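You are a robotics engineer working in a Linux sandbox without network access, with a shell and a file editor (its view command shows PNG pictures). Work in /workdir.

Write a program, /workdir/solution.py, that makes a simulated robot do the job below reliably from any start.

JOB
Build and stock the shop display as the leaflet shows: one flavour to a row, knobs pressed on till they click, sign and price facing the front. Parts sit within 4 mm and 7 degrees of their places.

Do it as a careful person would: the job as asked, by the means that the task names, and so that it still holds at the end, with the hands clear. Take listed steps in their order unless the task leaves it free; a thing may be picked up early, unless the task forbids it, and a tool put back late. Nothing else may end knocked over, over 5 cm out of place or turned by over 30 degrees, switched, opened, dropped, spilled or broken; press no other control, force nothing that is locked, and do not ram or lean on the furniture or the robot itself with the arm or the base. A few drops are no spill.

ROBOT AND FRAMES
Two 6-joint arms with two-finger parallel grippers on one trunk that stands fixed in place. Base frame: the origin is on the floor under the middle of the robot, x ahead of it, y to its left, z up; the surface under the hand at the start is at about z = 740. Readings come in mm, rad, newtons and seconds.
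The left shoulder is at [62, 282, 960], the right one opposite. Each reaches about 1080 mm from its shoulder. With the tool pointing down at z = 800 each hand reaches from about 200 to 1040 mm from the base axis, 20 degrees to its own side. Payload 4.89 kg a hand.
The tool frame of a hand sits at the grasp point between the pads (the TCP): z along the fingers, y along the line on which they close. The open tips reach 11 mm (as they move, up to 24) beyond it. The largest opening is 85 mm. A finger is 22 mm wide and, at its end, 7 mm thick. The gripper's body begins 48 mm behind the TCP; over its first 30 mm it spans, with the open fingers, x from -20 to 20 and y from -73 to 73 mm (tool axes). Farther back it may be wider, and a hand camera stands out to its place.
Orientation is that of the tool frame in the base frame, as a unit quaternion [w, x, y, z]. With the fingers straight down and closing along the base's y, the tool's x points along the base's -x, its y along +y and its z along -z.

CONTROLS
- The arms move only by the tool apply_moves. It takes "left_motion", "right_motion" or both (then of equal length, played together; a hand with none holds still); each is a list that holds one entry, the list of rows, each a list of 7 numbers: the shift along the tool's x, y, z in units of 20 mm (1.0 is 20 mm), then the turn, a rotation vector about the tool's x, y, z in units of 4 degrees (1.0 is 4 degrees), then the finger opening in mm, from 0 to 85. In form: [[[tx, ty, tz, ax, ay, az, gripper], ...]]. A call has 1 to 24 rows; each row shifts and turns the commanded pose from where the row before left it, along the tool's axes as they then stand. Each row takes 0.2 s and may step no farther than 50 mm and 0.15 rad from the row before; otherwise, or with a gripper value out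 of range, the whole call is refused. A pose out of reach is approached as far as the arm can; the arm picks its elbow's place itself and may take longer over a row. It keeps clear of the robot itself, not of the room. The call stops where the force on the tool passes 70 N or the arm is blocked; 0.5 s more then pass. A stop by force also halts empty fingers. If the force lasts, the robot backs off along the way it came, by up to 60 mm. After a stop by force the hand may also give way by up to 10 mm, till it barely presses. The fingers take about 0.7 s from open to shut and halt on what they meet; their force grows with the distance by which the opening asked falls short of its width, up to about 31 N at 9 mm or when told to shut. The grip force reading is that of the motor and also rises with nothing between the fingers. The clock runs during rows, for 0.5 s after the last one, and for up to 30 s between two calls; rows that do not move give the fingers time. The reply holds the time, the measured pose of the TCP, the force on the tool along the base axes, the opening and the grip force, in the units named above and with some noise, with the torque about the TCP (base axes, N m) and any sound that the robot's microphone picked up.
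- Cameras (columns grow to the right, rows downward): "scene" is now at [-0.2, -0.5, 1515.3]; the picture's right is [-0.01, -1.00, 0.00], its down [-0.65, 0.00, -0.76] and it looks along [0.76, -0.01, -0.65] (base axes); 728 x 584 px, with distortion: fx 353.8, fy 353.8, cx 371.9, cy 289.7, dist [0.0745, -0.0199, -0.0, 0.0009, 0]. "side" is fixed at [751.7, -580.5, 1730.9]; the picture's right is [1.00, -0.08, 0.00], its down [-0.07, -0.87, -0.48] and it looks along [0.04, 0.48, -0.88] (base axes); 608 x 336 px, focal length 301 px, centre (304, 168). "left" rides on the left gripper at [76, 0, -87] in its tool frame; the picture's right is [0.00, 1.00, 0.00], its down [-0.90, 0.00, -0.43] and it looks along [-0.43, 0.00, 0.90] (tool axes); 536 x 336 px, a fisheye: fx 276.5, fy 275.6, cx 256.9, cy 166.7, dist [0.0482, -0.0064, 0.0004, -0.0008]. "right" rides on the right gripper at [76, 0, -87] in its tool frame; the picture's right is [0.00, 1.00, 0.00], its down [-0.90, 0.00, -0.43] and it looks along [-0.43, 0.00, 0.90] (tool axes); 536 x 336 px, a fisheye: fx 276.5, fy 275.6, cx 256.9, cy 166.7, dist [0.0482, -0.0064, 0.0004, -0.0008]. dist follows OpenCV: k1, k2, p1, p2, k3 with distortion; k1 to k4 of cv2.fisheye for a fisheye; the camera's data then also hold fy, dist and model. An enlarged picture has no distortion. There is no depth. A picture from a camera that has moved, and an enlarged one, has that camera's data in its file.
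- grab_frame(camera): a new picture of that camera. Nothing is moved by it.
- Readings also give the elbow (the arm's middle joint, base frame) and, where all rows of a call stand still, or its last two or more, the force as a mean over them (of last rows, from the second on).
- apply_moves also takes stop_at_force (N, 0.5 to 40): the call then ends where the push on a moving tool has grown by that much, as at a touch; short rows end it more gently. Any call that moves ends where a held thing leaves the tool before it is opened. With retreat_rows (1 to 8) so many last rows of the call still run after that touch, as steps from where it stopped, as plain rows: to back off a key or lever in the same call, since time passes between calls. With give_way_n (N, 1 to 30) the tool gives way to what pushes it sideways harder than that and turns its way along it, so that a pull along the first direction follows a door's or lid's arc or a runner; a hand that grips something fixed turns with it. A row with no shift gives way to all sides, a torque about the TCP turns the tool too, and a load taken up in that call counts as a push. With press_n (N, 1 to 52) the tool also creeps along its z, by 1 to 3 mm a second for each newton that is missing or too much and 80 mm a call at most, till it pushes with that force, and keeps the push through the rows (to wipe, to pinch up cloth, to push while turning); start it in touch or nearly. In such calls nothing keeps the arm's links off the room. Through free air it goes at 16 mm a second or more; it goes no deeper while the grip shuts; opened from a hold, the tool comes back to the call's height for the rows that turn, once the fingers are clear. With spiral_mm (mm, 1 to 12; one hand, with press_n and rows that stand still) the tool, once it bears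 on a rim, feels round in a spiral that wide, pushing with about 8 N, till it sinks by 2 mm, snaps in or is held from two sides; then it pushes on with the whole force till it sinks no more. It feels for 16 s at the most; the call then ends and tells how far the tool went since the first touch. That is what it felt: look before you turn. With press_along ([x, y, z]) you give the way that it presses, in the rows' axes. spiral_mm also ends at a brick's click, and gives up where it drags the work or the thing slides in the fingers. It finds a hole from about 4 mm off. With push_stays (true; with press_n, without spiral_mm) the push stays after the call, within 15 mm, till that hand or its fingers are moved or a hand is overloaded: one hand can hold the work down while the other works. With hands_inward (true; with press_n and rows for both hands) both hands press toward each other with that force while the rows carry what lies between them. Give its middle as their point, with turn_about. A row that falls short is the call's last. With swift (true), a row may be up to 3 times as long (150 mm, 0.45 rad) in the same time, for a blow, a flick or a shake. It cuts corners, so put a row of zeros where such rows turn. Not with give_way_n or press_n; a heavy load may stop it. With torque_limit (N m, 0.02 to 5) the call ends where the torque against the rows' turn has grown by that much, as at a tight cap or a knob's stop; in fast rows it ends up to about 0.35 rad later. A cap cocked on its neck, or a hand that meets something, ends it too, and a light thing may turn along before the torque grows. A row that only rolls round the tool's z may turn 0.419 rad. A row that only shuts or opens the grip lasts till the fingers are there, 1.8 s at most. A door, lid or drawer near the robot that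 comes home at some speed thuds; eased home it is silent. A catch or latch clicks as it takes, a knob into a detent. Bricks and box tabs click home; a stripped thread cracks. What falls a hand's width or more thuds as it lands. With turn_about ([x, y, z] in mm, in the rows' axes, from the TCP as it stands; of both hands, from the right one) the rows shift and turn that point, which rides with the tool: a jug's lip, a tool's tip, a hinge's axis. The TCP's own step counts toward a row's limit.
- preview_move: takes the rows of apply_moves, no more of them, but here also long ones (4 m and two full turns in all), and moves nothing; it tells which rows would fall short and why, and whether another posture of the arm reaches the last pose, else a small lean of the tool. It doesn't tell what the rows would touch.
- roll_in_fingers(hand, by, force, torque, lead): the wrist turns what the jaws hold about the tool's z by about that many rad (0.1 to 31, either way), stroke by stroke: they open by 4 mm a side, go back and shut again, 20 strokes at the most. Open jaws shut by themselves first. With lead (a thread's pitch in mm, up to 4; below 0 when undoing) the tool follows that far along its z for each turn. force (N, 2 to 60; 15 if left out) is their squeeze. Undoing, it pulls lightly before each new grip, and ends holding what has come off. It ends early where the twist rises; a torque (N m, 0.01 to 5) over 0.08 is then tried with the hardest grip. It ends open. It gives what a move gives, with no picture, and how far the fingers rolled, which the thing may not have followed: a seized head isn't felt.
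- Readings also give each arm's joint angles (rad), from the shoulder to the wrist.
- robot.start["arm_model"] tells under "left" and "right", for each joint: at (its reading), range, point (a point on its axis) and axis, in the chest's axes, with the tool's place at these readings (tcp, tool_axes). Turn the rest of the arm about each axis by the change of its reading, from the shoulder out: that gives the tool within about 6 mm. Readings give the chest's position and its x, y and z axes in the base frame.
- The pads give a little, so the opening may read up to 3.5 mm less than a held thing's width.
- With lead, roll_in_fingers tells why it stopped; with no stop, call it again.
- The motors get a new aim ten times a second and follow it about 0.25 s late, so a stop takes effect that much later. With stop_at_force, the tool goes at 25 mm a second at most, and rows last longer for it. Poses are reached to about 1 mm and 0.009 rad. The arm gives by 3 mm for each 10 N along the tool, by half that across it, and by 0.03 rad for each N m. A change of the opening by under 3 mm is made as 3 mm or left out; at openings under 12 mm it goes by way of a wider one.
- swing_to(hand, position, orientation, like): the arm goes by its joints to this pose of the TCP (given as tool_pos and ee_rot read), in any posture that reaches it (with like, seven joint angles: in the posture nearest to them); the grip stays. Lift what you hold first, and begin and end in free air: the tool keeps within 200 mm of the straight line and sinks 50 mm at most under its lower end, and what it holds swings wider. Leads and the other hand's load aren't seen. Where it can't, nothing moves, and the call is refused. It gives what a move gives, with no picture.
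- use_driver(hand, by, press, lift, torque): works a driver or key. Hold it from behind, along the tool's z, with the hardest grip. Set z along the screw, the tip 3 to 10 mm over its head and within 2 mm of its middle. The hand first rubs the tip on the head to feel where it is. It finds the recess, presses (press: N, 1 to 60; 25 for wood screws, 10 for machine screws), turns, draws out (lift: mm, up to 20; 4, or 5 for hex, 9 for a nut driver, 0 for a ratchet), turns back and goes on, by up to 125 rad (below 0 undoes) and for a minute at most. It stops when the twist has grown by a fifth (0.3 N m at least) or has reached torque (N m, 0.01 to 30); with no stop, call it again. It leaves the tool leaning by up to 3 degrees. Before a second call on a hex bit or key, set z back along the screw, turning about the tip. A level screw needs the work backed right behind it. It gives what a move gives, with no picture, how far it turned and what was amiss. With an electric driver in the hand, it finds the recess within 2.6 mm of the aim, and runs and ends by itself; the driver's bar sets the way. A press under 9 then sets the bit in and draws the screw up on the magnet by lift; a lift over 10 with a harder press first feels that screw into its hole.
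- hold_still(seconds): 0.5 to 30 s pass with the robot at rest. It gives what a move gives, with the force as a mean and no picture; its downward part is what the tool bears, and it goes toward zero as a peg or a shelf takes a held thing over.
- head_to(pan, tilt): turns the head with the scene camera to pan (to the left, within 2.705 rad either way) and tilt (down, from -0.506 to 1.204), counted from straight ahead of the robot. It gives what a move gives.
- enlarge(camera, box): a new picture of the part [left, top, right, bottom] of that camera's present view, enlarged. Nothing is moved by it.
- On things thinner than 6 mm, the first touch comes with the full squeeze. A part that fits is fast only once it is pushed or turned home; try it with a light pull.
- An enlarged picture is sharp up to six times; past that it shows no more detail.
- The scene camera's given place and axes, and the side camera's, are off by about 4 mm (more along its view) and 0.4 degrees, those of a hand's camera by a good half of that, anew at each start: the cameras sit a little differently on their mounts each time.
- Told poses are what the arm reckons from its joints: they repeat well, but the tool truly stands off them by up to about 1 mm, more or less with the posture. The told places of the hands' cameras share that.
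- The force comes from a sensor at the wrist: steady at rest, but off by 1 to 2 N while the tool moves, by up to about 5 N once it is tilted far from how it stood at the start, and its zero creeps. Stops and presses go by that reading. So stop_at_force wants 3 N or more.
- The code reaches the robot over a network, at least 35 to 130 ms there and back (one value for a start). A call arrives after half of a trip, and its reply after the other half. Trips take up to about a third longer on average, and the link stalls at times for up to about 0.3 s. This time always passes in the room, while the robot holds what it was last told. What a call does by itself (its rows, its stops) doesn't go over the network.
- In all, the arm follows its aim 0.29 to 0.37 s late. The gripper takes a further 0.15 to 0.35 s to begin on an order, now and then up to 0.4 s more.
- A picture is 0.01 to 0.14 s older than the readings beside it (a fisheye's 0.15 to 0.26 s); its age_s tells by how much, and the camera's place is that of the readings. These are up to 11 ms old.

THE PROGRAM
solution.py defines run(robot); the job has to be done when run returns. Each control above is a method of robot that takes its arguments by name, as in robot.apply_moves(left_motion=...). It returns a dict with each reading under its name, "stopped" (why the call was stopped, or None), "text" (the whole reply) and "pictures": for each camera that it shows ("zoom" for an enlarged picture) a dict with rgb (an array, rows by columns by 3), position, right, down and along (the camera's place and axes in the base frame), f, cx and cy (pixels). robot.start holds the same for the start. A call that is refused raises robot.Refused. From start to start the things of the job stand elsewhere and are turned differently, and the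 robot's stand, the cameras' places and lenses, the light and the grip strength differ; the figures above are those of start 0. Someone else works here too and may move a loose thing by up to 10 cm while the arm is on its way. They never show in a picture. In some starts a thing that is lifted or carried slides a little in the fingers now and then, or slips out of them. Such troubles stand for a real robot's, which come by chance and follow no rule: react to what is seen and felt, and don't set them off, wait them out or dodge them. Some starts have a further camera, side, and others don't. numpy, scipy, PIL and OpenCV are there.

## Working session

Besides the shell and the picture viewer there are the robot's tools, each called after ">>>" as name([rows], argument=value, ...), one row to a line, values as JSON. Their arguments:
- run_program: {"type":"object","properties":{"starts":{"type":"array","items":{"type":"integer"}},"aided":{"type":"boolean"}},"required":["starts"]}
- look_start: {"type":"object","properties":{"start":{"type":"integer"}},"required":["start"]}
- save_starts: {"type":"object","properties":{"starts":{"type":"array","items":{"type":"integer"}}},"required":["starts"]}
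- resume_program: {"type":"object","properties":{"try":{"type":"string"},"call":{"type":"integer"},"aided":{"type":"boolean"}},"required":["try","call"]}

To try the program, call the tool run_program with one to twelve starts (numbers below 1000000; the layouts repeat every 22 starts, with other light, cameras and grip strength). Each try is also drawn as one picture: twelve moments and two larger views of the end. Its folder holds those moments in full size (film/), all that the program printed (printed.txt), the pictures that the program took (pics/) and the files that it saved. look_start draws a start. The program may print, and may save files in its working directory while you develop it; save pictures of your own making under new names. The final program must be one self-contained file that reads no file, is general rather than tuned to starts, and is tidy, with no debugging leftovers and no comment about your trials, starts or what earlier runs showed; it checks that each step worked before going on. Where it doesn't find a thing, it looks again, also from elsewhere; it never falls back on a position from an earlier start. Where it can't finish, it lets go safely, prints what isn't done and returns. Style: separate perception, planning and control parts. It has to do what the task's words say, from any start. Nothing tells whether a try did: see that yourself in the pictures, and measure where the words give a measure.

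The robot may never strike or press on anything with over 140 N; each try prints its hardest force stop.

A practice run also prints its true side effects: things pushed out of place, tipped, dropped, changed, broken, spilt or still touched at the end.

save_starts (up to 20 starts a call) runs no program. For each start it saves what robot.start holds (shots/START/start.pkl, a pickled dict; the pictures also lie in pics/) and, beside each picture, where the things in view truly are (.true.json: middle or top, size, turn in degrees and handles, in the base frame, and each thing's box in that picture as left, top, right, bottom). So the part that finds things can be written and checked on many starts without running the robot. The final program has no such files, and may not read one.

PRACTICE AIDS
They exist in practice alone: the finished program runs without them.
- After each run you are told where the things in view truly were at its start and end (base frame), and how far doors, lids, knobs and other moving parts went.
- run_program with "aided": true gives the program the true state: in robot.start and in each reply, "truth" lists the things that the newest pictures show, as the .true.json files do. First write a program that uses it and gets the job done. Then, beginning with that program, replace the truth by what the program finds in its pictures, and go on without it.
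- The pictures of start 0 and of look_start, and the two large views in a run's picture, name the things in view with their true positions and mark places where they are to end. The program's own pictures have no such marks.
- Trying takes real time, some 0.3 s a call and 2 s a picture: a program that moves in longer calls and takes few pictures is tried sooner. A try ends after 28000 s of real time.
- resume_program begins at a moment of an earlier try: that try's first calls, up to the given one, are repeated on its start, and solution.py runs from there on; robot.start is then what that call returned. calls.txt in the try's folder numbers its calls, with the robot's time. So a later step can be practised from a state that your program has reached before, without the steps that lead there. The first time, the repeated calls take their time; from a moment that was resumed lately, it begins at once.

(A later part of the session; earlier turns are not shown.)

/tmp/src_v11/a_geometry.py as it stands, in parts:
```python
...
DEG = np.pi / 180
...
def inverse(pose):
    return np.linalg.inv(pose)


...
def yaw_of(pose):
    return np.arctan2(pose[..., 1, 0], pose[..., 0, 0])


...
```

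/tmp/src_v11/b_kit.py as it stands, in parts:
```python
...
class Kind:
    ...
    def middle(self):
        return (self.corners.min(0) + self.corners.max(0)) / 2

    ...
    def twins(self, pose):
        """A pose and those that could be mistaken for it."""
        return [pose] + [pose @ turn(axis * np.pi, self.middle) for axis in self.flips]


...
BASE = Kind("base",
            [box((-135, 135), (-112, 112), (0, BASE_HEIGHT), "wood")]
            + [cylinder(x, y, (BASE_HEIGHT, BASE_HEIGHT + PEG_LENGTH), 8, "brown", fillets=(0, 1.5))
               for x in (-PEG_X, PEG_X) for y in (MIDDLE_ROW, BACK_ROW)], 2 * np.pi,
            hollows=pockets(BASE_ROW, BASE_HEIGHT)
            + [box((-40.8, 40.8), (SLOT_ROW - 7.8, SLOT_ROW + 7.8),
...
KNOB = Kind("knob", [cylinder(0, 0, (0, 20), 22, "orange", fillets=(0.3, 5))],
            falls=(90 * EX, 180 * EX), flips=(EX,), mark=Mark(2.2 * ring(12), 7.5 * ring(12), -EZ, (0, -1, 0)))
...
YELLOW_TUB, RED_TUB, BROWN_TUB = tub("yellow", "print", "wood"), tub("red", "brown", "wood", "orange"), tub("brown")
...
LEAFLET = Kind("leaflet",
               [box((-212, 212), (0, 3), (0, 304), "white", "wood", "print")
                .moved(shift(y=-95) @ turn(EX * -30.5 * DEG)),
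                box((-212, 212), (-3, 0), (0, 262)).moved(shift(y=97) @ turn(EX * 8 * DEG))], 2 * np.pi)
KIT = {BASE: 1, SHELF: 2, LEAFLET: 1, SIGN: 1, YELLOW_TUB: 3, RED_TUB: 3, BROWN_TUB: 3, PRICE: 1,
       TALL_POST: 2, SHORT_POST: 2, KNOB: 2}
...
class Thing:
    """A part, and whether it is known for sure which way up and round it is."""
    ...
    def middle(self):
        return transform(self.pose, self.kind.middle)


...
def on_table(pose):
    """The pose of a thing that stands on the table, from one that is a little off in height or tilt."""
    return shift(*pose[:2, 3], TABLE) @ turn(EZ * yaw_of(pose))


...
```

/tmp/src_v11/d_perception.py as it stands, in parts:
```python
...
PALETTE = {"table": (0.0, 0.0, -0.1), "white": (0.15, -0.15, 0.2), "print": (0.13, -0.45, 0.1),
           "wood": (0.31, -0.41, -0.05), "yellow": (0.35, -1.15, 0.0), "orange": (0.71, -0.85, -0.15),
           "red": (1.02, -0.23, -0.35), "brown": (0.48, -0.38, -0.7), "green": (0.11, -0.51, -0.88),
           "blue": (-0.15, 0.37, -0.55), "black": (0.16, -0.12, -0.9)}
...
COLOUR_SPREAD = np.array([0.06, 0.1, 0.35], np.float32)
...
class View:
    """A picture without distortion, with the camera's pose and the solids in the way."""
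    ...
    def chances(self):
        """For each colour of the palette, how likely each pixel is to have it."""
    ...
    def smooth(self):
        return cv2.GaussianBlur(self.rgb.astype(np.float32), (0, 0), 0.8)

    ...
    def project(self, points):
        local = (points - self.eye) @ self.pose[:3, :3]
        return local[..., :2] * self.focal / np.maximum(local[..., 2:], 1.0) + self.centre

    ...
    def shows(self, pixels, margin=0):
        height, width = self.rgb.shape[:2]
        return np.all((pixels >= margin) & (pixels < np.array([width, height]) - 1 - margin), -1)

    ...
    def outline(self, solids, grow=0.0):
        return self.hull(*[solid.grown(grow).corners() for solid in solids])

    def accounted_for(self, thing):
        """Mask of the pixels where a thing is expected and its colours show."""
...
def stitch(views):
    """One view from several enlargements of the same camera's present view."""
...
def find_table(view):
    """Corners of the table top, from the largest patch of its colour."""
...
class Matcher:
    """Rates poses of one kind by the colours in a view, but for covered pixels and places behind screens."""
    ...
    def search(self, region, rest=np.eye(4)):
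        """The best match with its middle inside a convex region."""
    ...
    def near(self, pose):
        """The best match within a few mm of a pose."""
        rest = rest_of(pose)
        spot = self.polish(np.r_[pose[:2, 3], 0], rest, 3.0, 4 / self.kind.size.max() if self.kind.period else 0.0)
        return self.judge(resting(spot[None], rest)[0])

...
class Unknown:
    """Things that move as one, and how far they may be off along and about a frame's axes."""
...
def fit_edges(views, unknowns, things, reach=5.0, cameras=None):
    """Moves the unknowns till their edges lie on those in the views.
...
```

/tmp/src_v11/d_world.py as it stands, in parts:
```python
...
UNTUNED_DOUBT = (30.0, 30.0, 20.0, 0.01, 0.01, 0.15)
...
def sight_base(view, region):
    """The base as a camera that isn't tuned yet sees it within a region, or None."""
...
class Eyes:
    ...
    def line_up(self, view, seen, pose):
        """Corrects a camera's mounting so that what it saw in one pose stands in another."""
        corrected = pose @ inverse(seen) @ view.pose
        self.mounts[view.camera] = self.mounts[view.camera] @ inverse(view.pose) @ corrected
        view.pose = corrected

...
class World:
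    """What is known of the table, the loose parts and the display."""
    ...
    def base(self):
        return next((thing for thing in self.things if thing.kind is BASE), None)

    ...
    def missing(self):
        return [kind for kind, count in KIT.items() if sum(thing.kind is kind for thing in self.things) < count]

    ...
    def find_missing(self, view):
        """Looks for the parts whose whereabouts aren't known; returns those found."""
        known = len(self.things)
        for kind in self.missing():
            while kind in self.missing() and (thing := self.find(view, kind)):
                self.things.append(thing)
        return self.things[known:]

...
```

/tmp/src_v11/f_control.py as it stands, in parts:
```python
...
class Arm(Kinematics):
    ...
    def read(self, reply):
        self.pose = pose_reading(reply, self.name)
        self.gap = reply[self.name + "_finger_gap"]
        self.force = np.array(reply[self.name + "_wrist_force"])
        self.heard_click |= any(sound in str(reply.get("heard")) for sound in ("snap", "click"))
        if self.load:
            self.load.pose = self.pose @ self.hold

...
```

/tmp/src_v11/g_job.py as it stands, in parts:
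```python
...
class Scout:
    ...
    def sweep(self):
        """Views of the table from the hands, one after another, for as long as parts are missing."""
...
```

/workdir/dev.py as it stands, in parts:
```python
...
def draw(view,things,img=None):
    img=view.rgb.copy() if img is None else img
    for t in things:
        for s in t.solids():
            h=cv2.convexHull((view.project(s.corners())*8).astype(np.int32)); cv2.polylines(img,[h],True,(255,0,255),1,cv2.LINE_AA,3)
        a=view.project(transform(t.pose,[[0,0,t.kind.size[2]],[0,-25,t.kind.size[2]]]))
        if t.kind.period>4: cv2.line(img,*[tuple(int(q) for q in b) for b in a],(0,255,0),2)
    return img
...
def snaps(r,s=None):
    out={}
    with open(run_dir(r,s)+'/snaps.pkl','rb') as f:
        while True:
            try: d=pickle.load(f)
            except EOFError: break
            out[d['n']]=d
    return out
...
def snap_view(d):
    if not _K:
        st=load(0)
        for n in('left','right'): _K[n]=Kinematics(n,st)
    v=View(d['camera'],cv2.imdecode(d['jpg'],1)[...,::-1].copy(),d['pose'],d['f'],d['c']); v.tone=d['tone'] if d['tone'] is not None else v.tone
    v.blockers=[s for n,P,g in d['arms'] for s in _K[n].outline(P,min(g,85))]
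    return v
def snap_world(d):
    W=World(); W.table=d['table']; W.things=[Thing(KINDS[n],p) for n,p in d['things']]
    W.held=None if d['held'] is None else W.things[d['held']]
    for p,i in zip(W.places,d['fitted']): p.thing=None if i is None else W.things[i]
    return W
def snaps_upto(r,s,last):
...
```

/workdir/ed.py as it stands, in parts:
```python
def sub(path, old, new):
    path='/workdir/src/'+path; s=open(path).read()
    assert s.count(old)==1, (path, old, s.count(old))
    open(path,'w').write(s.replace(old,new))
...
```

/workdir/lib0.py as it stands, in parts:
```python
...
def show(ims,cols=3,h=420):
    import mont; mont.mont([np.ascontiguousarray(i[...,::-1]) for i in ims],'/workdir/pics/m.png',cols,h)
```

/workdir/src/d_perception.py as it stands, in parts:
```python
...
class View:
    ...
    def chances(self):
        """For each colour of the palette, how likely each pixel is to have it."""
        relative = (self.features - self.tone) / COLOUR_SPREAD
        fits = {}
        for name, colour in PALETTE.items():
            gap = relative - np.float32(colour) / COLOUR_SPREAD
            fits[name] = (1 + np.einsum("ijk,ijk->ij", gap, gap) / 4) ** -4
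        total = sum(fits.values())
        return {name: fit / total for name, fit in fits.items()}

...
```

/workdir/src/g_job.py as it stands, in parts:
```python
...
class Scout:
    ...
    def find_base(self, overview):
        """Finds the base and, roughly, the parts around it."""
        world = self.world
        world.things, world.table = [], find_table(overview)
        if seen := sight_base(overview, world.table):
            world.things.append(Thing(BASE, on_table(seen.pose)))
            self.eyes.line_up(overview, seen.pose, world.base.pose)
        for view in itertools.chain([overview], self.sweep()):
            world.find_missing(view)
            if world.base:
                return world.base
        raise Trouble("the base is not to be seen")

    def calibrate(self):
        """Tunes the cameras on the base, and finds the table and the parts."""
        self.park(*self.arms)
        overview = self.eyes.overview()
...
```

```bash
cd /workdir && sed -n 250,275p src/d_perception.py; sed -n 30,60p runs/039_start321/log.txt; cat > exp/b321.py <<'E'
from dev import *
import dev
S=snaps_upto(39,321,45)
V=[snap_view(S[n]) for n in (3,4,5)]
w=stitch(V); w.blockers=V[0].blockers
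tab=find_table(w); print(tab.round(0), w.tone)
m=Matcher(w,BASE,w.outline(w.blockers,3.0)).search(tab); print(m.pose[:3,3],yaw_of(m.pose)/DEG,m.score,m.share,m.good)
for pose in BASE.twins(m.pose):
    u=Unknown([Thing(BASE,pose)],pose,UNTUNED_DOUBT); fit_edges([w],[u],u.things,8.0); print(u.things[0].pose[:3,3],yaw_of(u.things[0].pose)/DEG,u.agreement,u.count,u.borne_out)
ims=[draw(w,[Thing(BASE,m.pose)])]
names=list(PALETTE); cols=np.array([(90,130,160),(255,255,255),(200,200,120),(200,160,100),(255,255,0),(255,128,0),(255,0,0),(110,50,20),(0,110,0),(0,0,255),(0,0,0)],np.uint8)
ims.append(cols[np.argmax([w.chances[n] for n in names],0)])
show(ims,1,480)
for n in sorted(S):
    if S[n]['camera']!='scene':
        v=snap_view(S[n]); m=Matcher(v,BASE,v.outline(v.blockers,3.0)).search(tab); print(n,m.pose[:3,3].round(0),round(yaw_of(m.pose)/DEG),round(m.score,2),round(m.share,2),m.good)
E
python3 -m exp.b321
```

```text
        worthwhile = self.promising(middles, 0.6 * size.max()) | fallen
        screened = hidden(self.screens, self.view.eye, middles, 8.0)
        places = places[(inside_by(region, places) > 0) & worthwhile & ~screened]
        if not len(places):
            return Match(None, -1.0, 0.0)
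        yaws = np.arange(0, period, yaw_step) if period else np.zeros(1)
        spots = np.c_[np.repeat(places, len(yaws), 0), np.tile(yaws, len(places))]
        spots = self.best_of(spots, rest, 5)
        if period > np.pi:
            spots = np.vstack([spots, spots + (0, 0, np.pi)])
        poses = resting(np.array([self.polish(spot, rest, step / 2, yaw_step / 2) for spot in spots]), rest)
        return self.judge(poses[np.argmax(self.rate(poses)[0])])

    def near(self, pose):
        """The best match within a few mm of a pose."""
        rest = rest_of(pose)
        spot = self.polish(np.r_[pose[:2, 3], 0], rest, 3.0, 4 / self.kind.size.max() if self.kind.period else 0.0)
        return self.judge(resting(spot[None], rest)[0])

    def judge(self, pose):
        net, cast, possible = np.ravel(self.rate(pose[None]))
        return Match(pose, net / possible, cast / possible)


def mark_shows(views, thing):
    """Up to 1 where the views show a thing's mark where its pose has it, down to -1 where they don't."""
79 pic 27 right
90 pic 30 left
100 pic 33 left
110 pic 36 right
120 pic 39 left
120 TROUBLE the base is not to be seen 
124 pic 41 scene
124 pic 42 scene
124 pic 43 scene
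124 found leaflet [906.8 35.3 740.0] 0.45 0.90
124 found header sign [945.6 -303.7 740.0] 0.82 0.96
124 found yellow tub [687.8 181.0 740.0] 0.58 1.00
124 found yellow tub [992.7 445.9 740.0] 0.59 1.00
124 found yellow tub [808.8 478.5 740.0] 0.51 1.00
124 found red tub [718.2 504.2 740.0] 0.76 1.00
124 found red tub [976.8 350.4 740.0] 0.77 1.00
124 found red tub [748.1 409.1 740.0] 0.68 0.87
124 found brown tub [737.4 324.6 740.0] 0.84 1.00
124 found brown tub [888.7 310.0 740.0] 0.62 0.74
124 found price block [786.5 211.9 740.0] 0.97 0.99
124 found tall post [1056.7 -306.8 740.0] 0.26 0.43
124 found short post [862.5 -520.8 740.0] 0.91 1.00
124 found short post [879.0 -219.0 740.0] 0.89 1.00
136 pic 45 left
146 pic 48 right
146 found tall post [1000.7 -86.6 740.0] 0.66 0.78
156 pic 51 left
160 pic 53 left
160 found knob [634.1 -49.4 740.0] 0.99 1.00
160 found knob [680.0 0.5 740.0] 1.00 1.00
170 pic 56 right
[[ 614. -599.]
 [1315. -603.]
 [1322.  603.]
 [ 620.  607.]] [-0.09992838  0.01443632  6.4308133 ]
[ 673.53601074 -301.45129395  740.        ] 164.2839728963881 -0.049330250551512606 0.9999999923910365 False
[ 681.44950051 -306.11688539  732.19998501] 164.20830437642334 0.1105072463768116 552 False
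[ 698.1576641  -310.04411567  714.14123528] -15.057186248573506 0.1063063063063063 555 False
7 [838. -15. 740.] -92 0.6 0.65 True
10 [815. -88. 740.] 32 0.08 0.16 False
13 [1286. -211.  740.] -167 -0.02 0.08 False
15 [838. -13. 740.] -93 0.84 1.0 True
18 [844.  -9. 740.] -92 0.51 0.57 True
21 [869.  23. 740.] -172 0.42 0.5 True
23 [840. -11. 740.] -93 0.37 0.39 False
27 [861. -34. 740.] -177 0.04 0.05 False
30 [1296.  -71.  740.] 169 -0.01 0.09 False
33 [838. -13. 740.] -92 0.83 0.95 True
36 [ 668. -291.  740.] 173 0.23 0.63 False
39 [843. -18. 740.] -90 0.28 0.42 True
45 [838. -15. 740.] -92 0.6 0.65 True
```

View /workdir/pics/m.png

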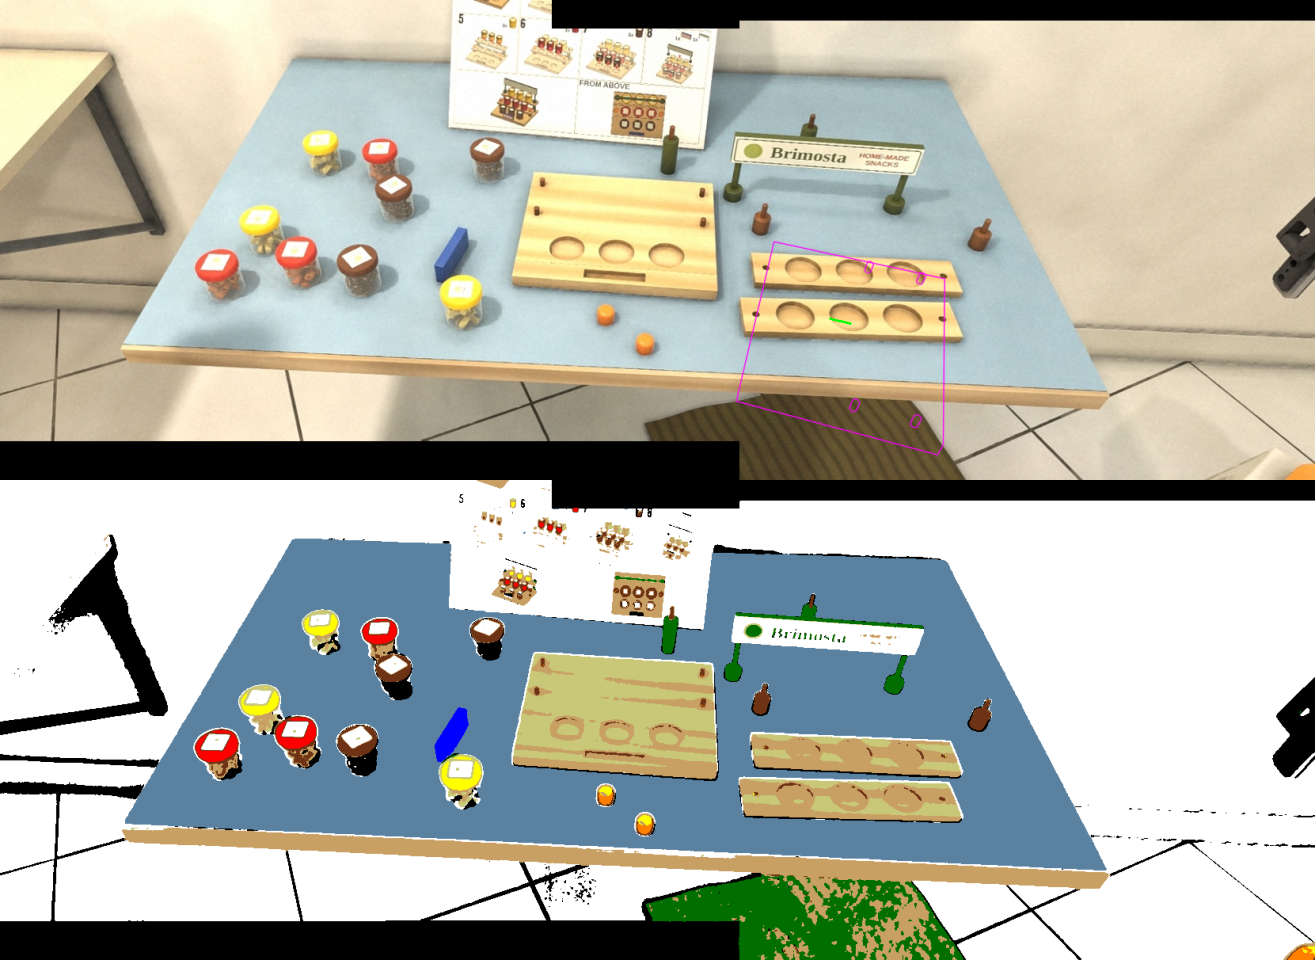

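```bash
cd /workdir && cat src/z_debug.py | head -70; cat > exp/expo.py <<'E'
from dev import *
import json,re
from PIL import Image
rows=[]
for d in sorted(glob.glob('/workdir/runs/0[23]*_start*')):
    r=int(d.split('/')[-1][:3])
    if r<23 or not os.path.exists(d+'/snaps.pkl'): continue
    s=d.split('start')[-1]
    try: S=snaps_upto(r,s,30)
    except Exception as e: continue
    t={}
    for n in sorted(S):
        if S[n]['tone'] is not None: t.setdefault(S[n]['camera'],S[n]['tone'])
    def rgb(t):
        g=np.exp(t[2])/(1+np.exp(t[0])+np.exp(t[1])); return np.array([g*np.exp(t[0]),g,g*np.exp(t[1])])
    def woodred(t):
        return rgb(t+np.array(PALETTE['wood'])+(0,0,.1))[0]-8
    rows.append((r,s,{c:woodred(v) for c,v in t.items()},{c:v for c,v in t.items()}))
for c in ('scene','left','right'):
    L=sorted([(x[2][c],x[0],x[1]) for x in rows if c in x[2]])
    print(c,len(L),'low',[(round(a),r,s) for a,r,s in L[:6]],'median',round(L[len(L)//2][0]),'high',[(round(a),r,s) for a,r,s in L[-10:]])
    T=np.array([x[3][c] for x in rows if c in x[3]]); print('  tone',T.min(0).round(2),np.median(T,0).round(2),T.max(0).round(2))
E
python3 -m exp.expo; python3 - <<'E'
from PIL import Image; import numpy as np
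im=np.array(Image.open('/workdir/runs/039_start321/pics/003_zoom.png')); print(im.shape)
import glob; print(sorted(glob.glob('/workdir/runs/039_start321/pics/00*'))[:20])
E
```

```text
# development only
import pickle as _pickle
_D = dict(job=None, clock=0.0, n=0, file=None)
def _fmt(a):
    try: return _fmt0(a)
    except Exception: return str(a)
def _guarded(run):
    def wrapped(robot):
        try: run(robot)
        except Exception:
            import traceback; text = traceback.format_exc(); note("CRASH", text)
            raise SystemExit("CRASH " + " | ".join(text.splitlines()[-4:])[:300])
    return wrapped
def _fmt0(a):
    if isinstance(a, (float, np.floating)): return "%.2f" % a
    if isinstance(a, (np.ndarray, tuple)): return "[" + " ".join("%.1f" % v if abs(v) > 0.3 or isinstance(a, np.ndarray) else "%.3f" % v for v in np.ravel(a)) + "]"
    return str(a)
def note(*a):
    with open("log.txt", "a") as f: f.write("%.0f " % _D["clock"] + " ".join(_fmt(x) for x in a) + "\n")
def delta(frame, a, b):
    d = inverse(frame) @ b @ inverse(a) @ frame
    return np.r_[d[:3, 3], rotvec_of(d) / DEG]
import time as _time
_T0 = _time.time()
def trace(arm, reply, options):
    if reply["clock"] > 2600 or _time.time() - _T0 > 2400: raise SystemExit("watchdog")
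    _D["clock"] = reply["clock"]; _D["n"] += 1
    extra = {k: v for k, v in reply.items() if not k.startswith(("left", "right", "chest", "head", "stopped")) and k not in ("text", "clock", "pictures", "stopped", "truth")}
    with open("moves.txt", "a") as f:
        f.write("#%d %.1f %s %s %s gap %.1f F %s T %s %s %s %s\n" % (_D["n"], reply["clock"], arm.name[0], _fmt(arm.pose[:3, 3]), _fmt(arm.pose[:3, 3] - arm.command[:3, 3]), arm.gap, _fmt(arm.force), reply[arm.name + "_wrist_torque"], options or "", (reply["stopped"] or "")[:75], extra or ""))
    if extra or (reply["stopped"] and "stop_at_force" not in options): note("REPLY", reply["stopped"], extra)
def start_notes(job): _D["job"] = job
def snapshot(view):
    _D["n"] += 1; w = _D["job"].world
    note("pic", _D["n"], view.camera)
    with open("snaps.pkl", "ab") as f:
        _pickle.dump(dict(n=_D["n"], camera=view.camera, jpg=cv2.imencode(".jpg", view.rgb[..., ::-1], [1, 95])[1], pose=view.pose, f=view.focal, c=view.centre, tone=view.tone,
                          arms=[(a.name, a.pose, a.gap) for a in _D["job"].arms], table=w.table, held=w.things.index(w.held) if w.held in w.things else None,
                          fitted=[w.things.index(p.thing) if p.thing else None for p in w.places], things=[(t.kind.name, t.pose) for t in w.things]), f)
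class Faulty:
    """Practice only: lets go of a carried part in mid-air, as a slip would."""
    def __init__(self, robot, chances):
        self.robot, self.chances, self.force = robot, dict(chances), False
        self.rng = np.random.default_rng(int(abs(sum(robot.start["left_tool_pos"]) * 1000)) + int(robot.start["pictures"]["scene"]["rgb"].sum() % 100000))
    def __getattr__(self, name): return getattr(self.robot, name)
    def apply_moves(self, **kw):
        job = _D["job"]; key = next(k for k in kw if k.endswith("_motion")); rows = kw[key][0]
        arm = next(a for a in job.arms if key.startswith(a.name))
        moving = sum(any(abs(v) > 1e-6 for v in r[:6]) for r in rows)
        if arm.load and len(kw) == 1 and moving >= 6 and rows[0][6] == 0:
            name = arm.load.kind.name; chance = self.chances.get(name, self.chances.get(name.split()[-1], 0))
            if self.force or self.rng.random() < chance:
                for k in (name, name.split()[-1]):
                    if k in self.chances: self.chances[k] *= 0.5
                k = max(moving - 4, 2) if self.force else int(self.rng.integers(2, moving))
                rows = [r[:6] + [0.0 if i < k else min(arm.load_width + 14, 85)] for i, r in enumerate(rows[:k + 3])]
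                self.robot.apply_moves(**{key: [rows]})
                reply = dict(self.robot.apply_moves(**{key: [[[0.0] * 7] * 3]}))
                reply["stopped"] = "injected: the held thing left the tool"
                note("INJECTED", name, reply[arm.name + "_tool_pos"])
                return reply
        return self.robot.apply_moves(**kw)
run = _guarded(run)
scene 142 low [(124, 23, '212'), (127, 24, '223'), (129, 23, '220'), (130, 25, '242'), (137, 28, '242'), (137, 27, '242')] median 170 high [(199, 24, '230'), (204, 34, '289'), (205, 31, '277'), (206, 38, '311'), (212, 30, '7'), (213, 31, '276'), (213, 37, '3'), (216, 25, '243'), (218, 34, '293'), (266, 39, '321')]
  tone [-0.27 -0.01  5.73] [-0.15  0.06  6.03] [-0.06  0.14  6.42]
left 140 low [(122, 24, '222'), (128, 24, '227'), (129, 25, '244'), (129, 27, '244'), (130, 28, '244'), (132, 25, '245')] median 162 high [(197, 39, '324'), (200, 39, '322'), (200, 31, '276'), (202, 25, '231'), (212, 38, '314'), (213, 38, '306'), (218, 37, '3'), (220, 24, '226'), (222, 25, '243'), (239, 24, '230')]
  tone [-0.25 -0.1   5.68] [-0.14  0.05  5.98] [0.04 0.15 6.37]
right 141 low [(109, 30, '0'), (133, 31, '271'), (134, 23, '212'), (134, 27, '246'), (136, 24, '223'), (139, 24, '222')] median 167 high [(206, 30, '7'), (207, 34, '287'), (208, 38, '306'), (211, 37, '3'), (212, 34, '284'), (214, 24, '230'), (214, 32, '6'), (214, 30, '6'), (217, 31, '276'), (227, 39, '320')]
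  tone [-0.23 -0.01  5.65] [-0.14  0.05  6.02] [-0.08  0.15  6.34]Traceback (most recent call last):
  File "<stdin>", line 2, in <module>
    fp = builtins.open(filename, "rb")
FileNotFoundError: [Errno 2] No such file or directory: '/workdir/runs/039_start321/pics/003_zoom.png'
```

```bash
cd /workdir && ls runs/039_start321/pics | head -8; cat > exp/b321b.py <<'E'
from dev import *
from PIL import Image
f=sorted(glob.glob('/workdir/runs/039_start321/pics/*zoom.png'))[0]; im=np.array(Image.open(f))[...,:3]; print(f,im.shape)
S=snaps_upto(39,321,5); v=snap_view(S[3]); v=View('scene',im,v.pose,v.focal,v.centre); print(v.tone)
def at(p,r=2):
    x,y=v.project(np.array(p,float)).astype(int); q=im[y-r:y+r+1,x-r:x+r+1].reshape(-1,3); print(p,q.mean(0).round(),q.min(0),q.max(0),(v.features[y,x]-v.tone).round(2))
for p in [(900,-14,756),(880,30,756),(860,-60,756),(920,-60,756),(700,-280,752),(650,-49,760),(696,0,760),(700,100,740),(687,200,792),(700,165,792)]: at(p)
h=np.bincount(im[...,0].ravel(),minlength=256); print(h[235:])
h=np.bincount(im[...,1].ravel(),minlength=256); print(h[235:])
E
python3 -m exp.b321b; grep -n '"print"\|"wood"\|"white"' src/*.py
```

```text
000_left.json
000_left.png
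000_right.json
000_right.png
000_scene.json
000_scene.png
000_side.json
000_side.png
/workdir/runs/039_start321/pics/004_zoom.png (581, 728, 3)
[-0.10316659  0.01401876  6.4209447 ]
(900, -14, 756) [254. 248. 169.] [251 236 157] [255 255 178] [ 0.12 -0.38  0.13]
(880, 30, 756) [254. 225. 142.] [249 218 134] [255 234 150] [ 0.22 -0.46  0.05]
(860, -60, 756) [254. 247. 168.] [250 232 151] [255 255 180] [ 0.13 -0.38  0.12]
(920, -60, 756) [254. 231. 151.] [250 223 144] [255 237 158] [ 0.19 -0.42  0.08]
(700, -280, 752) [254. 239. 159.] [250 231 151] [255 247 168] [ 0.16 -0.41  0.09]
(650, -49, 760) [254. 184.  69.] [252 179  64] [255 187  77] [ 0.42 -0.93 -0.15]
(696, 0, 760) [254. 187.  72.] [252 183  66] [255 191  84] [ 0.4  -0.93 -0.14]
(700, 100, 740) [207. 229. 232.] [201 221 226] [212 236 239] [ 0.   -0.01  0.12]
(687, 200, 792) [254. 253.  75.] [250 250  70] [255 255  79] [ 0.11 -1.16 -0.02]
(700, 165, 792) [253. 253.  99.] [244 245  73] [255 255 172] [ 0.11 -1.02  0.  ]
[  690   695   714   786   762   891   990  1079  1086  1219  1210  1161
  1217  1423  1789  2907  4561  6942  9493 11993 64432]
[ 1824  1764  1683  1669  1582  1604  1625  1544  1545  1385  1462  1371
  1463  1538  1595  2111  2819  3931  5330  6375 28755]
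src/b_kit.py:79:    return [cylinder(x, y, (top - POCKET_DEPTH, top), 48.6, "wood") for x in POCKET_XS]
src/b_kit.py:90:                labels=[cylinder(0, 0, (52, 52.1), 43, colour, "white"),
src/b_kit.py:91:                        cylinder(0, 0, (52, 52.2), 28, "white", "print")],
src/b_kit.py:93:                contents=(cylinder(0, 0, (0, 42), 45, "white", "black", *snack_colours),))
src/b_kit.py:97:            [box((-135, 135), (-112, 112), (0, BASE_HEIGHT), "wood")]
src/b_kit.py:102:                   (BASE_HEIGHT - POCKET_DEPTH, BASE_HEIGHT), "wood")], flips=(EZ,))
src/b_kit.py:103:SHELF = Kind("shelf", [box((-135, 135), (-29, 29), (0, SHELF_HEIGHT), "wood")], np.pi,
src/b_kit.py:105:             + [cylinder(x, 0, (0, SHELF_HEIGHT), 9.6, "wood") for x in (-PEG_X, PEG_X)])
src/b_kit.py:114:            labels=[box((-130, 130), (-6.1, -6), (68, 114), "white", "print", "brown", "black")],
src/b_kit.py:117:             labels=[box((-40, 40), (-7.1, -7), (0, 32), "white", "red", "brown", "wood", "black")],
src/b_kit.py:120:YELLOW_TUB, RED_TUB, BROWN_TUB = tub("yellow", "print", "wood"), tub("red", "brown", "wood", "orange"), tub("brown")
src/b_kit.py:123:               [box((-212, 212), (0, 3), (0, 304), "white", "wood", "print")
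src/d_perception.py:8:PALETTE = {"table": (0.0, 0.0, -0.1), "white": (0.15, -0.15, 0.2), "print": (0.13, -0.45, 0.1),
src/d_perception.py:9:           "wood": (0.31, -0.41, -0.05), "yellow": (0.35, -1.15, 0.0), "orange": (0.71, -0.85, -0.15),
src/d_perception.py:12:SHADED = {"white": "table", "orange": "brown", "red": "brown", "brown": "black", "green": "black", "blue": "black"}
src/d_perception.py:310:        total += (np.clip(10 * darker, -1, 1) * sample(view.chances["wood"], outer)).mean(1)
```

```bash
cd /workdir && cat ed.py && python3 - <<'E'
from ed import *
sub(D,'''        fits = {}
        for name, colour in PALETTE.items():
            gap = relative - np.float32(colour) / COLOUR_SPREAD
            fits[name] = (1 + np.einsum("ijk,ijk->ij", gap, gap) / 4) ** -4
        total = sum(fits.values())
''','''        clipped = self.smooth[..., 0] > 249  # there the red is only a lower bound, and wood would pass for print
        fits = {}
        for name, colour in PALETTE.items():
            gap = relative - np.float32(colour) / COLOUR_SPREAD
            gap[clipped, 0] = np.maximum(gap[clipped, 0], 0)
            fits[name] = (1 + np.einsum("ijk,ijk->ij", gap, gap) / 4) ** -4
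        fits["print"][clipped] = 0
        total = sum(fits.values())
''')
sub(G,'''        if seen := sight_base(overview, world.table):
            world.things.append(Thing(BASE, on_table(seen.pose)))
            self.eyes.line_up(overview, seen.pose, world.base.pose)
        for view in itertools.chain([overview], self.sweep()):
            world.find_missing(view)
''','''        for view in itertools.chain([overview], self.sweep()):
            if seen := sight_base(view, world.table):
                world.things = [Thing(BASE, on_table(seen.pose))]
                if view is overview:
                    self.eyes.line_up(overview, seen.pose, world.base.pose)
                else:
                    world.find_missing(overview)
            world.find_missing(view)
''')
E
python3 -m exp.b321
```

```text
def sub(path, old, new):
    path='/workdir/src/'+path; s=open(path).read()
    assert s.count(old)==1, (path, old, s.count(old))
    open(path,'w').write(s.replace(old,new))
def between(path, start, end, new):
    path='/workdir/src/'+path; s=open(path).read()
    assert s.count(start)==1, (path, start, s.count(start))
    a=s.index(start); b=s.index(end,a) if end else len(s)
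    open(path,'w').write(s[:a]+new+s[b:])
A,B,C,D,W,P,F,G='a_geometry.py b_kit.py c_robot.py d_perception.py d_world.py e_planning.py f_control.py g_job.py'.split()
[[ 614. -599.]
 [1315. -603.]
 [1322.  603.]
 [ 620.  607.]] [-0.09992838  0.01443632  6.4308133 ]
[853.53601074 -15.45129395 740.        ] -92.40111932222081 0.6708113629444097 0.9999999922670392 True
[850.77240244 -14.59876687 742.23329186] -92.44784806354744 0.8855633802816901 568 True
[845.40856637 -14.46832884 748.50324841] 87.52639785069891 0.47183098591549294 568 True
7 [838. -15. 740.] -92 0.6 0.65 True
10 [815. -88. 740.] 32 0.08 0.16 False
13 [1286. -211.  740.] -167 -0.02 0.08 False
15 [838. -13. 740.] -93 0.84 1.0 True
18 [844.  -9. 740.] -92 0.51 0.57 True
21 [870.  23. 740.] -172 0.42 0.5 True
23 [840. -11. 740.] -93 0.37 0.39 False
27 [808. -92. 740.] 37 0.04 0.06 False
30 [1296.  -71.  740.] 169 -0.01 0.09 False
33 [838. -13. 740.] -92 0.83 0.95 True
36 [ 668. -291.  740.] 173 0.23 0.63 False
39 [840. -16. 740.] -92 0.28 0.42 True
45 [838. -15. 740.] -92 0.59 0.65 True
```

View /workdir/pics/m.png

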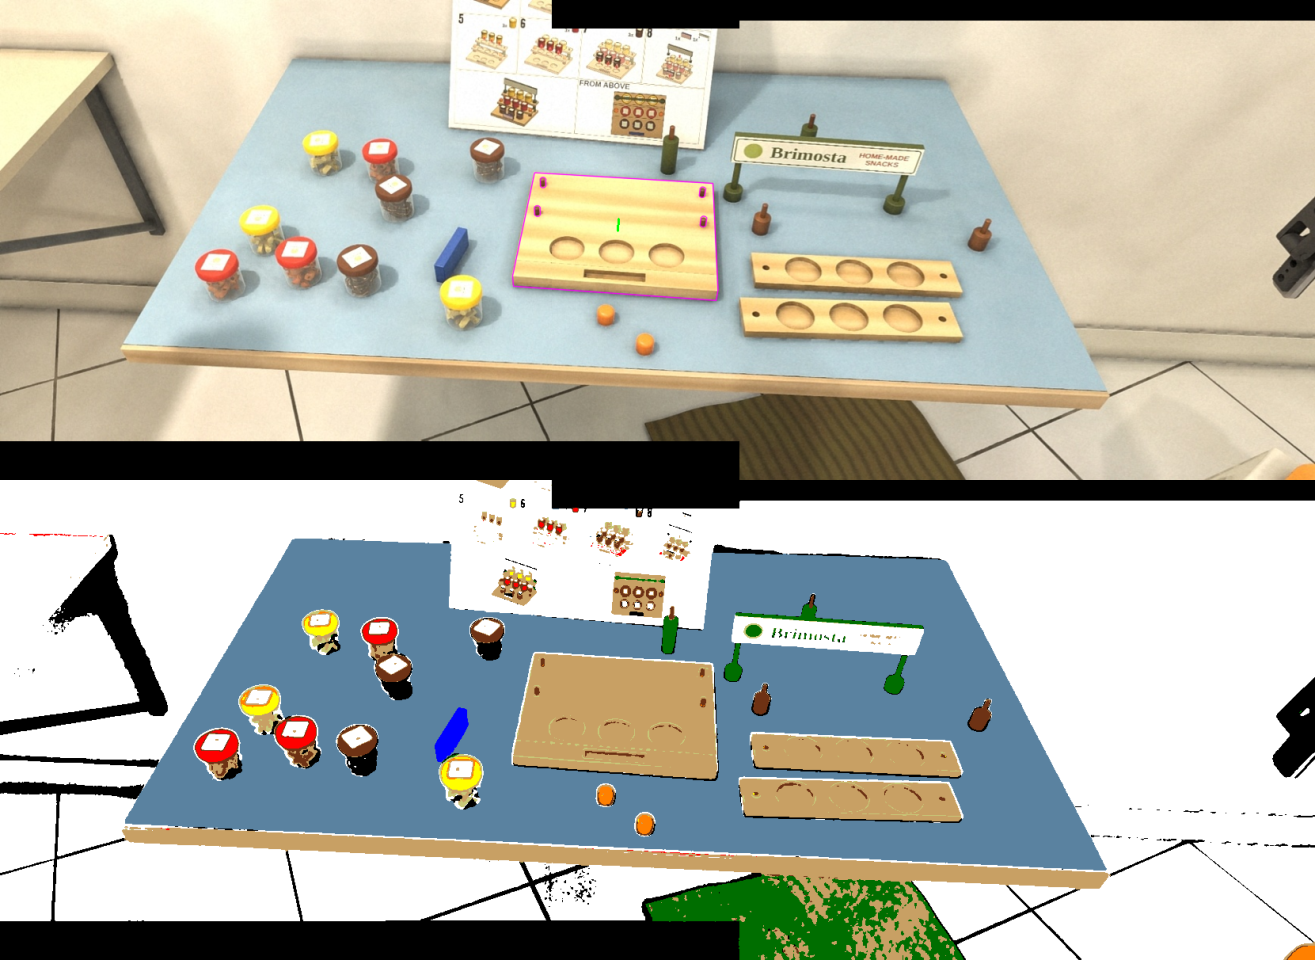

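```bash
cd /workdir && cat > exp/clip.py <<'E'
from dev import *
import dev, collections
def chances(v,mode):
    rel=v.features-v.tone; rc=v.smooth[...,0]>249; gc=rc&(v.smooth[...,1]>249); fits={}
    for name,colour in PALETTE.items():
        gap=rel-np.float32(colour)
        if mode=='one': gap[rc,0]=np.maximum(gap[rc,0],0)
        if mode=='full':
            gap[gc]+=np.maximum(gap[gc,1:2],0)*np.float32((-1,-1,.35))
            gap[rc]+=np.maximum(-gap[rc,:1],0)*np.float32((1,0,.45))
        gap/=COLOUR_SPREAD
        fits[name]=(1+np.einsum('ijk,ijk->ij',gap,gap)/4)**-4
    if mode=='min': fits['wood']+=fits['print']*rc
    if mode!='old': fits['print'][rc]=0
    t=sum(fits.values()); return {n:f/t for n,f in fits.items()}
def woodred(t):
    t=t+np.array(PALETTE['wood'])+(0,0,.1); return np.exp(t[2]+t[0])/(1+np.exp(t[0])+np.exp(t[1]))-8
R=collections.defaultdict(list); FP=collections.defaultdict(list); modes=('old','min','one','full')
for r,s in [(39,320),(38,306),(38,311),(34,293),(39,324),(38,314),(39,319),(38,309)]:
    S=snaps_upto(r,s,160); ns=[n for n in sorted(S) if len(S[n]['things'])>=20 and S[n]['held'] is None][:40:5]
    first=[n for n in sorted(S) if S[n]['camera']=='scene'][:2]
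    for n in first+ns:
        W=snap_world(S[n if n in ns else ns[0]]); v0=snap_view(S[n])
        for target in (0,240,275):
            g=1 if not target else target/woodred(v0.tone)
            v=View(v0.camera,np.clip(v0.rgb*g,0,255).astype(np.uint8),v0.pose,v0.focal,v0.centre,v0.blockers,v0.tone+(0,0,np.log(g)))
            for mode in modes:
                v.__dict__['chances']=chances(v,mode)
                masks={t:v.accounted_for(t) for t in W.things}; blk=v.outline(v.blockers,3.0)
                for t in W.things:
                    if t.kind is LEAFLET or not v.shows(v.project(t.middle()),20): continue
                    m=Matcher(v,t.kind,np.any([blk]+[k for o,k in masks.items() if o is not t],0)).near(t.pose)
                    if m.share>.7: R[target,t.kind.name,mode].append(m.score/m.share)
                ys=[t for t in W.things if t.kind is YELLOW_TUB]
                m=Matcher(v,KNOB,np.any([blk]+[k for o,k in masks.items() if o not in ys],0)).search(W.table); FP[target,mode].append(m.score)
for target in (0,240,275):
    print('exposure',target or 'as taken')
    for k in KIT:
        if R[target,k.name,'old']: print('  %-12s'%k.name,len(R[target,k.name,'old']),' | '.join('%s %.2f %.2f'%(m,*np.percentile(R[target,k.name,m],(10,50))) for m in modes))
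    print('  false knob  ',' | '.join('%s %.2f %d'%(m,max(FP[target,m]),sum(x>.42 for x in FP[target,m])) for m in modes))
E
time python3 -m exp.clip
```

```text
exposure as taken
  base         25 old 0.77 0.86 | min 0.78 0.87 | one 0.78 0.86 | full 0.78 0.86
  shelf        22 old 0.81 0.87 | min 0.81 0.87 | one 0.81 0.87 | full 0.81 0.87
  header sign  14 old 0.75 0.81 | min 0.75 0.81 | one 0.75 0.81 | full 0.75 0.81
  yellow tub   30 old 0.64 0.79 | min 0.63 0.78 | one 0.51 0.77 | full 0.53 0.77
  red tub      27 old 0.72 0.87 | min 0.72 0.87 | one 0.72 0.87 | full 0.72 0.87
  brown tub    27 old 0.72 0.86 | min 0.72 0.86 | one 0.71 0.85 | full 0.71 0.85
  price block  24 old 0.79 0.94 | min 0.79 0.94 | one 0.79 0.94 | full 0.79 0.94
  tall post    37 old 0.59 0.76 | min 0.59 0.76 | one 0.59 0.76 | full 0.59 0.76
  short post   33 old 0.67 0.87 | min 0.67 0.87 | one 0.67 0.87 | full 0.67 0.87
  knob         66 old 0.72 0.95 | min 0.72 0.95 | one 0.72 0.95 | full 0.72 0.95
  false knob   old 0.45 1 | min 0.45 1 | one 0.45 1 | full 0.45 1
exposure 240
  base         25 old 0.53 0.65 | min 0.76 0.82 | one 0.68 0.75 | full 0.75 0.80
  shelf        22 old 0.69 0.79 | min 0.79 0.85 | one 0.72 0.77 | full 0.76 0.81
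  header sign  14 old 0.76 0.82 | min 0.76 0.82 | one 0.70 0.81 | full 0.69 0.80
  yellow tub   30 old 0.64 0.80 | min 0.62 0.77 | one 0.42 0.65 | full 0.46 0.67
  red tub      26 old 0.74 0.90 | min 0.73 0.90 | one 0.76 0.87 | full 0.75 0.87
  brown tub    27 old 0.70 0.86 | min 0.70 0.86 | one 0.56 0.84 | full 0.55 0.84
  price block  24 old 0.81 0.95 | min 0.81 0.95 | one 0.81 0.95 | full 0.81 0.95
  tall post    38 old 0.60 0.77 | min 0.60 0.77 | one 0.60 0.77 | full 0.60 0.77
  short post   33 old 0.67 0.88 | min 0.67 0.88 | one 0.67 0.88 | full 0.67 0.88
  knob         66 old 0.25 0.81 | min 0.25 0.81 | one 0.71 0.95 | full 0.70 0.95
  false knob   old 0.44 1 | min 0.44 1 | one 0.82 2 | full 0.48 1
exposure 275
  base         25 old -0.33 -0.01 | min 0.37 0.57 | one 0.30 0.48 | full 0.50 0.58
  shelf        22 old -0.04 0.13 | min 0.56 0.72 | one 0.44 0.59 | full 0.61 0.68
  header sign  14 old 0.71 0.80 | min 0.70 0.80 | one 0.62 0.78 | full 0.60 0.78
  yellow tub   30 old 0.52 0.74 | min 0.51 0.70 | one 0.17 0.56 | full 0.30 0.68
  red tub      26 old 0.60 0.89 | min 0.62 0.89 | one 0.79 0.86 | full 0.76 0.83
  brown tub    27 old 0.65 0.85 | min 0.63 0.84 | one 0.44 0.80 | full 0.41 0.79
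  price block  24 old 0.80 0.95 | min 0.80 0.95 | one 0.80 0.95 | full 0.80 0.95
  tall post    38 old 0.61 0.78 | min 0.61 0.78 | one 0.61 0.78 | full 0.61 0.78
  short post   33 old 0.67 0.88 | min 0.67 0.88 | one 0.67 0.88 | full 0.67 0.88
  knob         65 old -0.20 0.07 | min -0.20 0.07 | one 0.56 0.86 | full 0.56 0.85
  false knob   old 0.20 0 | min 0.20 0 | one 0.89 2 | full 0.46 1
real	3m7.804s
user	3m3.822s
sys	0m1.169s
```

```bash
cd /workdir && python3 - <<'E'
s=open('exp/clip.py').read()
a=s.index("        if mode=='one'"); b=s.index("def woodred")
s=s[:a]+'''        if mode=='or' and name=='orange':
            gap[rc]+=np.maximum(-gap[rc,:1],0)*np.float32((1,0,.45))
        gap/=COLOUR_SPREAD
        fits[name]=(1+np.einsum('ijk,ijk->ij',gap,gap)/4)**-4
    if mode!='old':
        fits['wood']+=fits['print']*rc; fits['print'][rc]=0
    if mode[0]=='g':
        m=rc&(v.smooth[...,1]<int(mode[1:])); fits['orange']+=fits['yellow']*m; fits['yellow'][m]=0
    t=sum(fits.values()); return {n:f/t for n,f in fits.items()}
'''+s[b:]
s=s.replace("modes=('old','min','one','full')","modes=('old','or','g200','g215')")
open('exp/clip2.py','w').write(s)
E
time python3 -m exp.clip2 | grep -v 'post\|price\|sign'
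```

```text
exposure as taken
  base         25 old 0.77 0.86 | or 0.78 0.87 | g200 0.78 0.87 | g215 0.78 0.87
  shelf        22 old 0.81 0.87 | or 0.81 0.87 | g200 0.81 0.87 | g215 0.81 0.87
  yellow tub   30 old 0.64 0.79 | or 0.52 0.77 | g200 0.63 0.78 | g215 0.34 0.78
  red tub      27 old 0.72 0.87 | or 0.72 0.87 | g200 0.72 0.87 | g215 0.72 0.87
  brown tub    27 old 0.72 0.86 | or 0.72 0.86 | g200 0.72 0.86 | g215 0.72 0.86
  knob         66 old 0.72 0.95 | or 0.72 0.95 | g200 0.72 0.95 | g215 0.72 0.95
  false knob   old 0.45 1 | or 0.45 1 | g200 0.45 1 | g215 0.45 1
exposure 240
  base         25 old 0.53 0.65 | or 0.76 0.82 | g200 0.76 0.82 | g215 0.76 0.82
  shelf        22 old 0.69 0.79 | or 0.79 0.85 | g200 0.79 0.85 | g215 0.79 0.85
  yellow tub   30 old 0.64 0.80 | or 0.30 0.64 | g200 0.62 0.77 | g215 0.57 0.75
  red tub      26 old 0.74 0.90 | or 0.73 0.90 | g200 0.73 0.90 | g215 0.73 0.90
  brown tub    27 old 0.70 0.86 | or 0.70 0.86 | g200 0.70 0.86 | g215 0.70 0.86
  knob         66 old 0.25 0.81 | or 0.72 0.95 | g200 0.41 0.94 | g215 0.41 0.94
  false knob   old 0.44 1 | or 0.87 2 | g200 0.45 1 | g215 0.45 1
exposure 275
  base         25 old -0.33 -0.01 | or 0.37 0.57 | g200 0.37 0.57 | g215 0.37 0.57
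  shelf        22 old -0.04 0.13 | or 0.56 0.72 | g200 0.56 0.72 | g215 0.56 0.72
  yellow tub   30 old 0.52 0.74 | or 0.19 0.49 | g200 0.51 0.69 | g215 0.44 0.66
  red tub      26 old 0.60 0.89 | or 0.62 0.89 | g200 0.62 0.89 | g215 0.62 0.89
  brown tub    27 old 0.65 0.85 | or 0.63 0.84 | g200 0.63 0.84 | g215 0.63 0.84
  knob         65 old -0.20 0.07 | or 0.56 0.85 | g200 -0.05 0.80 | g215 0.25 0.87
  false knob   old 0.20 0 | or 0.89 2 | g200 0.27 0 | g215 0.56 1
real	2m57.959s
user	2m53.724s
sys	0m1.686s
```

```bash
cd /workdir && python3 - <<'E'
from ed import *
sub(D,'''        clipped = self.smooth[..., 0] > 249  # there the red is only a lower bound, and wood would pass for print
        fits = {}
''','''        fits = {}
''')
sub(D,'''            gap[clipped, 0] = np.maximum(gap[clipped, 0], 0)
''','')
sub(D,'''        fits["print"][clipped] = 0
''','''        glaring = fits["print"] * (self.smooth[..., 0] > 249)  # wood with its red clipped looks like print
        fits["wood"], fits["print"] = fits["wood"] + glaring, fits["print"] - glaring
''')
E
sed -n 44,58p src/d_perception.py; cat > exp/b321c.py <<'E'
from dev import *
import dev
dev.note=lambda *a: print('   ',*[np.round(x,2) if not isinstance(x,str) else x for x in a])
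S=snaps_upto(39,321,45)
V=[snap_view(S[n]) for n in (3,4,5)]
w=stitch(V); w.blockers=V[0].blockers
W=World(); W.table=find_table(w); seen=sight_base(w,W.table); W.things=[Thing(BASE,on_table(seen.pose))]
w.pose=W.base.pose@inverse(seen.pose)@w.pose
W.find_missing(w); print([k.name for k in W.missing()])
for n in sorted(S):
    if S[n]['camera']!='scene':
        b=sight_base(snap_view(S[n]),W.table); print(n,None if b is None else (b.pose[:3,3].round(1),round(yaw_of(b.pose)/DEG)))
E
python3 -m exp.b321c; cat exp/faulty2.py; cat mkexp.py
```

```text
    @cached_property
    def chances(self):
        """For each colour of the palette, how likely each pixel is to have it."""
        relative = (self.features - self.tone) / COLOUR_SPREAD
        fits = {}
        for name, colour in PALETTE.items():
            gap = relative - np.float32(colour) / COLOUR_SPREAD
            fits[name] = (1 + np.einsum("ijk,ijk->ij", gap, gap) / 4) ** -4
        glaring = fits["print"] * (self.smooth[..., 0] > 249)  # wood with its red clipped looks like print
        fits["wood"], fits["print"] = fits["wood"] + glaring, fits["print"] - glaring
        total = sum(fits.values())
        return {name: fit / total for name, fit in fits.items()}

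    @cached_property
    sighted scene [850.79 -14.6  742.23] 0.88 0.5
    found shelf [ 705.74 -309.91  740.  ] 0.75 1.0
    found shelf [ 788.04 -332.77  740.  ] 0.73 1.0
    found leaflet [1182.31   52.8   739.99] 0.3 0.44
    found header sign [ 944.21 -303.05  740.  ] 0.82 1.0
    found yellow tub [686.27 180.68 740.  ] 0.46 1.0
    found yellow tub [985.09 442.51 740.  ] 0.43 1.0
    found red tub [744.73 407.38 740.  ] 0.76 1.0
    found red tub [714.76 501.74 740.  ] 0.73 1.0
    found red tub [970.39 348.23 740.  ] 0.71 1.0
    found brown tub [734.56 323.44 740.  ] 0.77 1.0
    found brown tub [982.37 186.91 740.  ] 0.77 1.0
    found brown tub [884.09 308.44 740.  ] 0.58 0.7
    found price block [783.65 211.19 740.  ] 0.95 0.99
    found tall post [1010.16  -90.31  740.  ] 0.79 0.96
    found short post [ 862.94 -520.77  740.  ] 0.85 1.0
    found short post [ 877.65 -218.43  740.  ] 0.81 1.0
['yellow tub', 'tall post', 'knob']
    sighted left [837.61 -12.61 741.04] 1.0 0.58
7 (array([837.6, -12.6, 741. ]), -93)
10 None
13 None
    sighted left [838.32 -13.39 741.36] 0.99 0.56
15 (array([838.3, -13.4, 741.4]), -92)
    sighted right [841.14 -12.19 741.21] 0.98 0.55
18 (array([841.1, -12.2, 741.2]), -93)
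    sighted left [900.55 -12.71 711.6 ] 0.25 0.54
21 (array([900.5, -12.7, 711.6]), -2)
23 None
27 None
30 None
    sighted left [838.16 -12.43 741.1 ] 1.0 0.58
33 (array([838.2, -12.4, 741.1]), -93)
36 None
    sighted left [837.77 -12.09 741.4 ] 0.78 0.55
39 (array([837.8, -12.1, 741.4]), -93)
    sighted left [837.76 -12.67 741.14] 1.0 0.6
45 (array([837.8, -12.7, 741.1]), -93)
def run(robot):
    job = Job(Faulty(robot, dict(tub=0.08, post=0.15, knob=0.2, shelf=0.55, block=0.3, sign=0.6)))
    start_notes(job)
    job.work()
    job.finish()
run = _guarded(run)
# mkexp.py FILE : solution.py = src + FILE (which defines run)
import sys,subprocess
subprocess.run(['python3','build.py'],stdout=subprocess.DEVNULL)
open('solution.py','a').write('\n\n'+open(sys.argv[1]).read())
```

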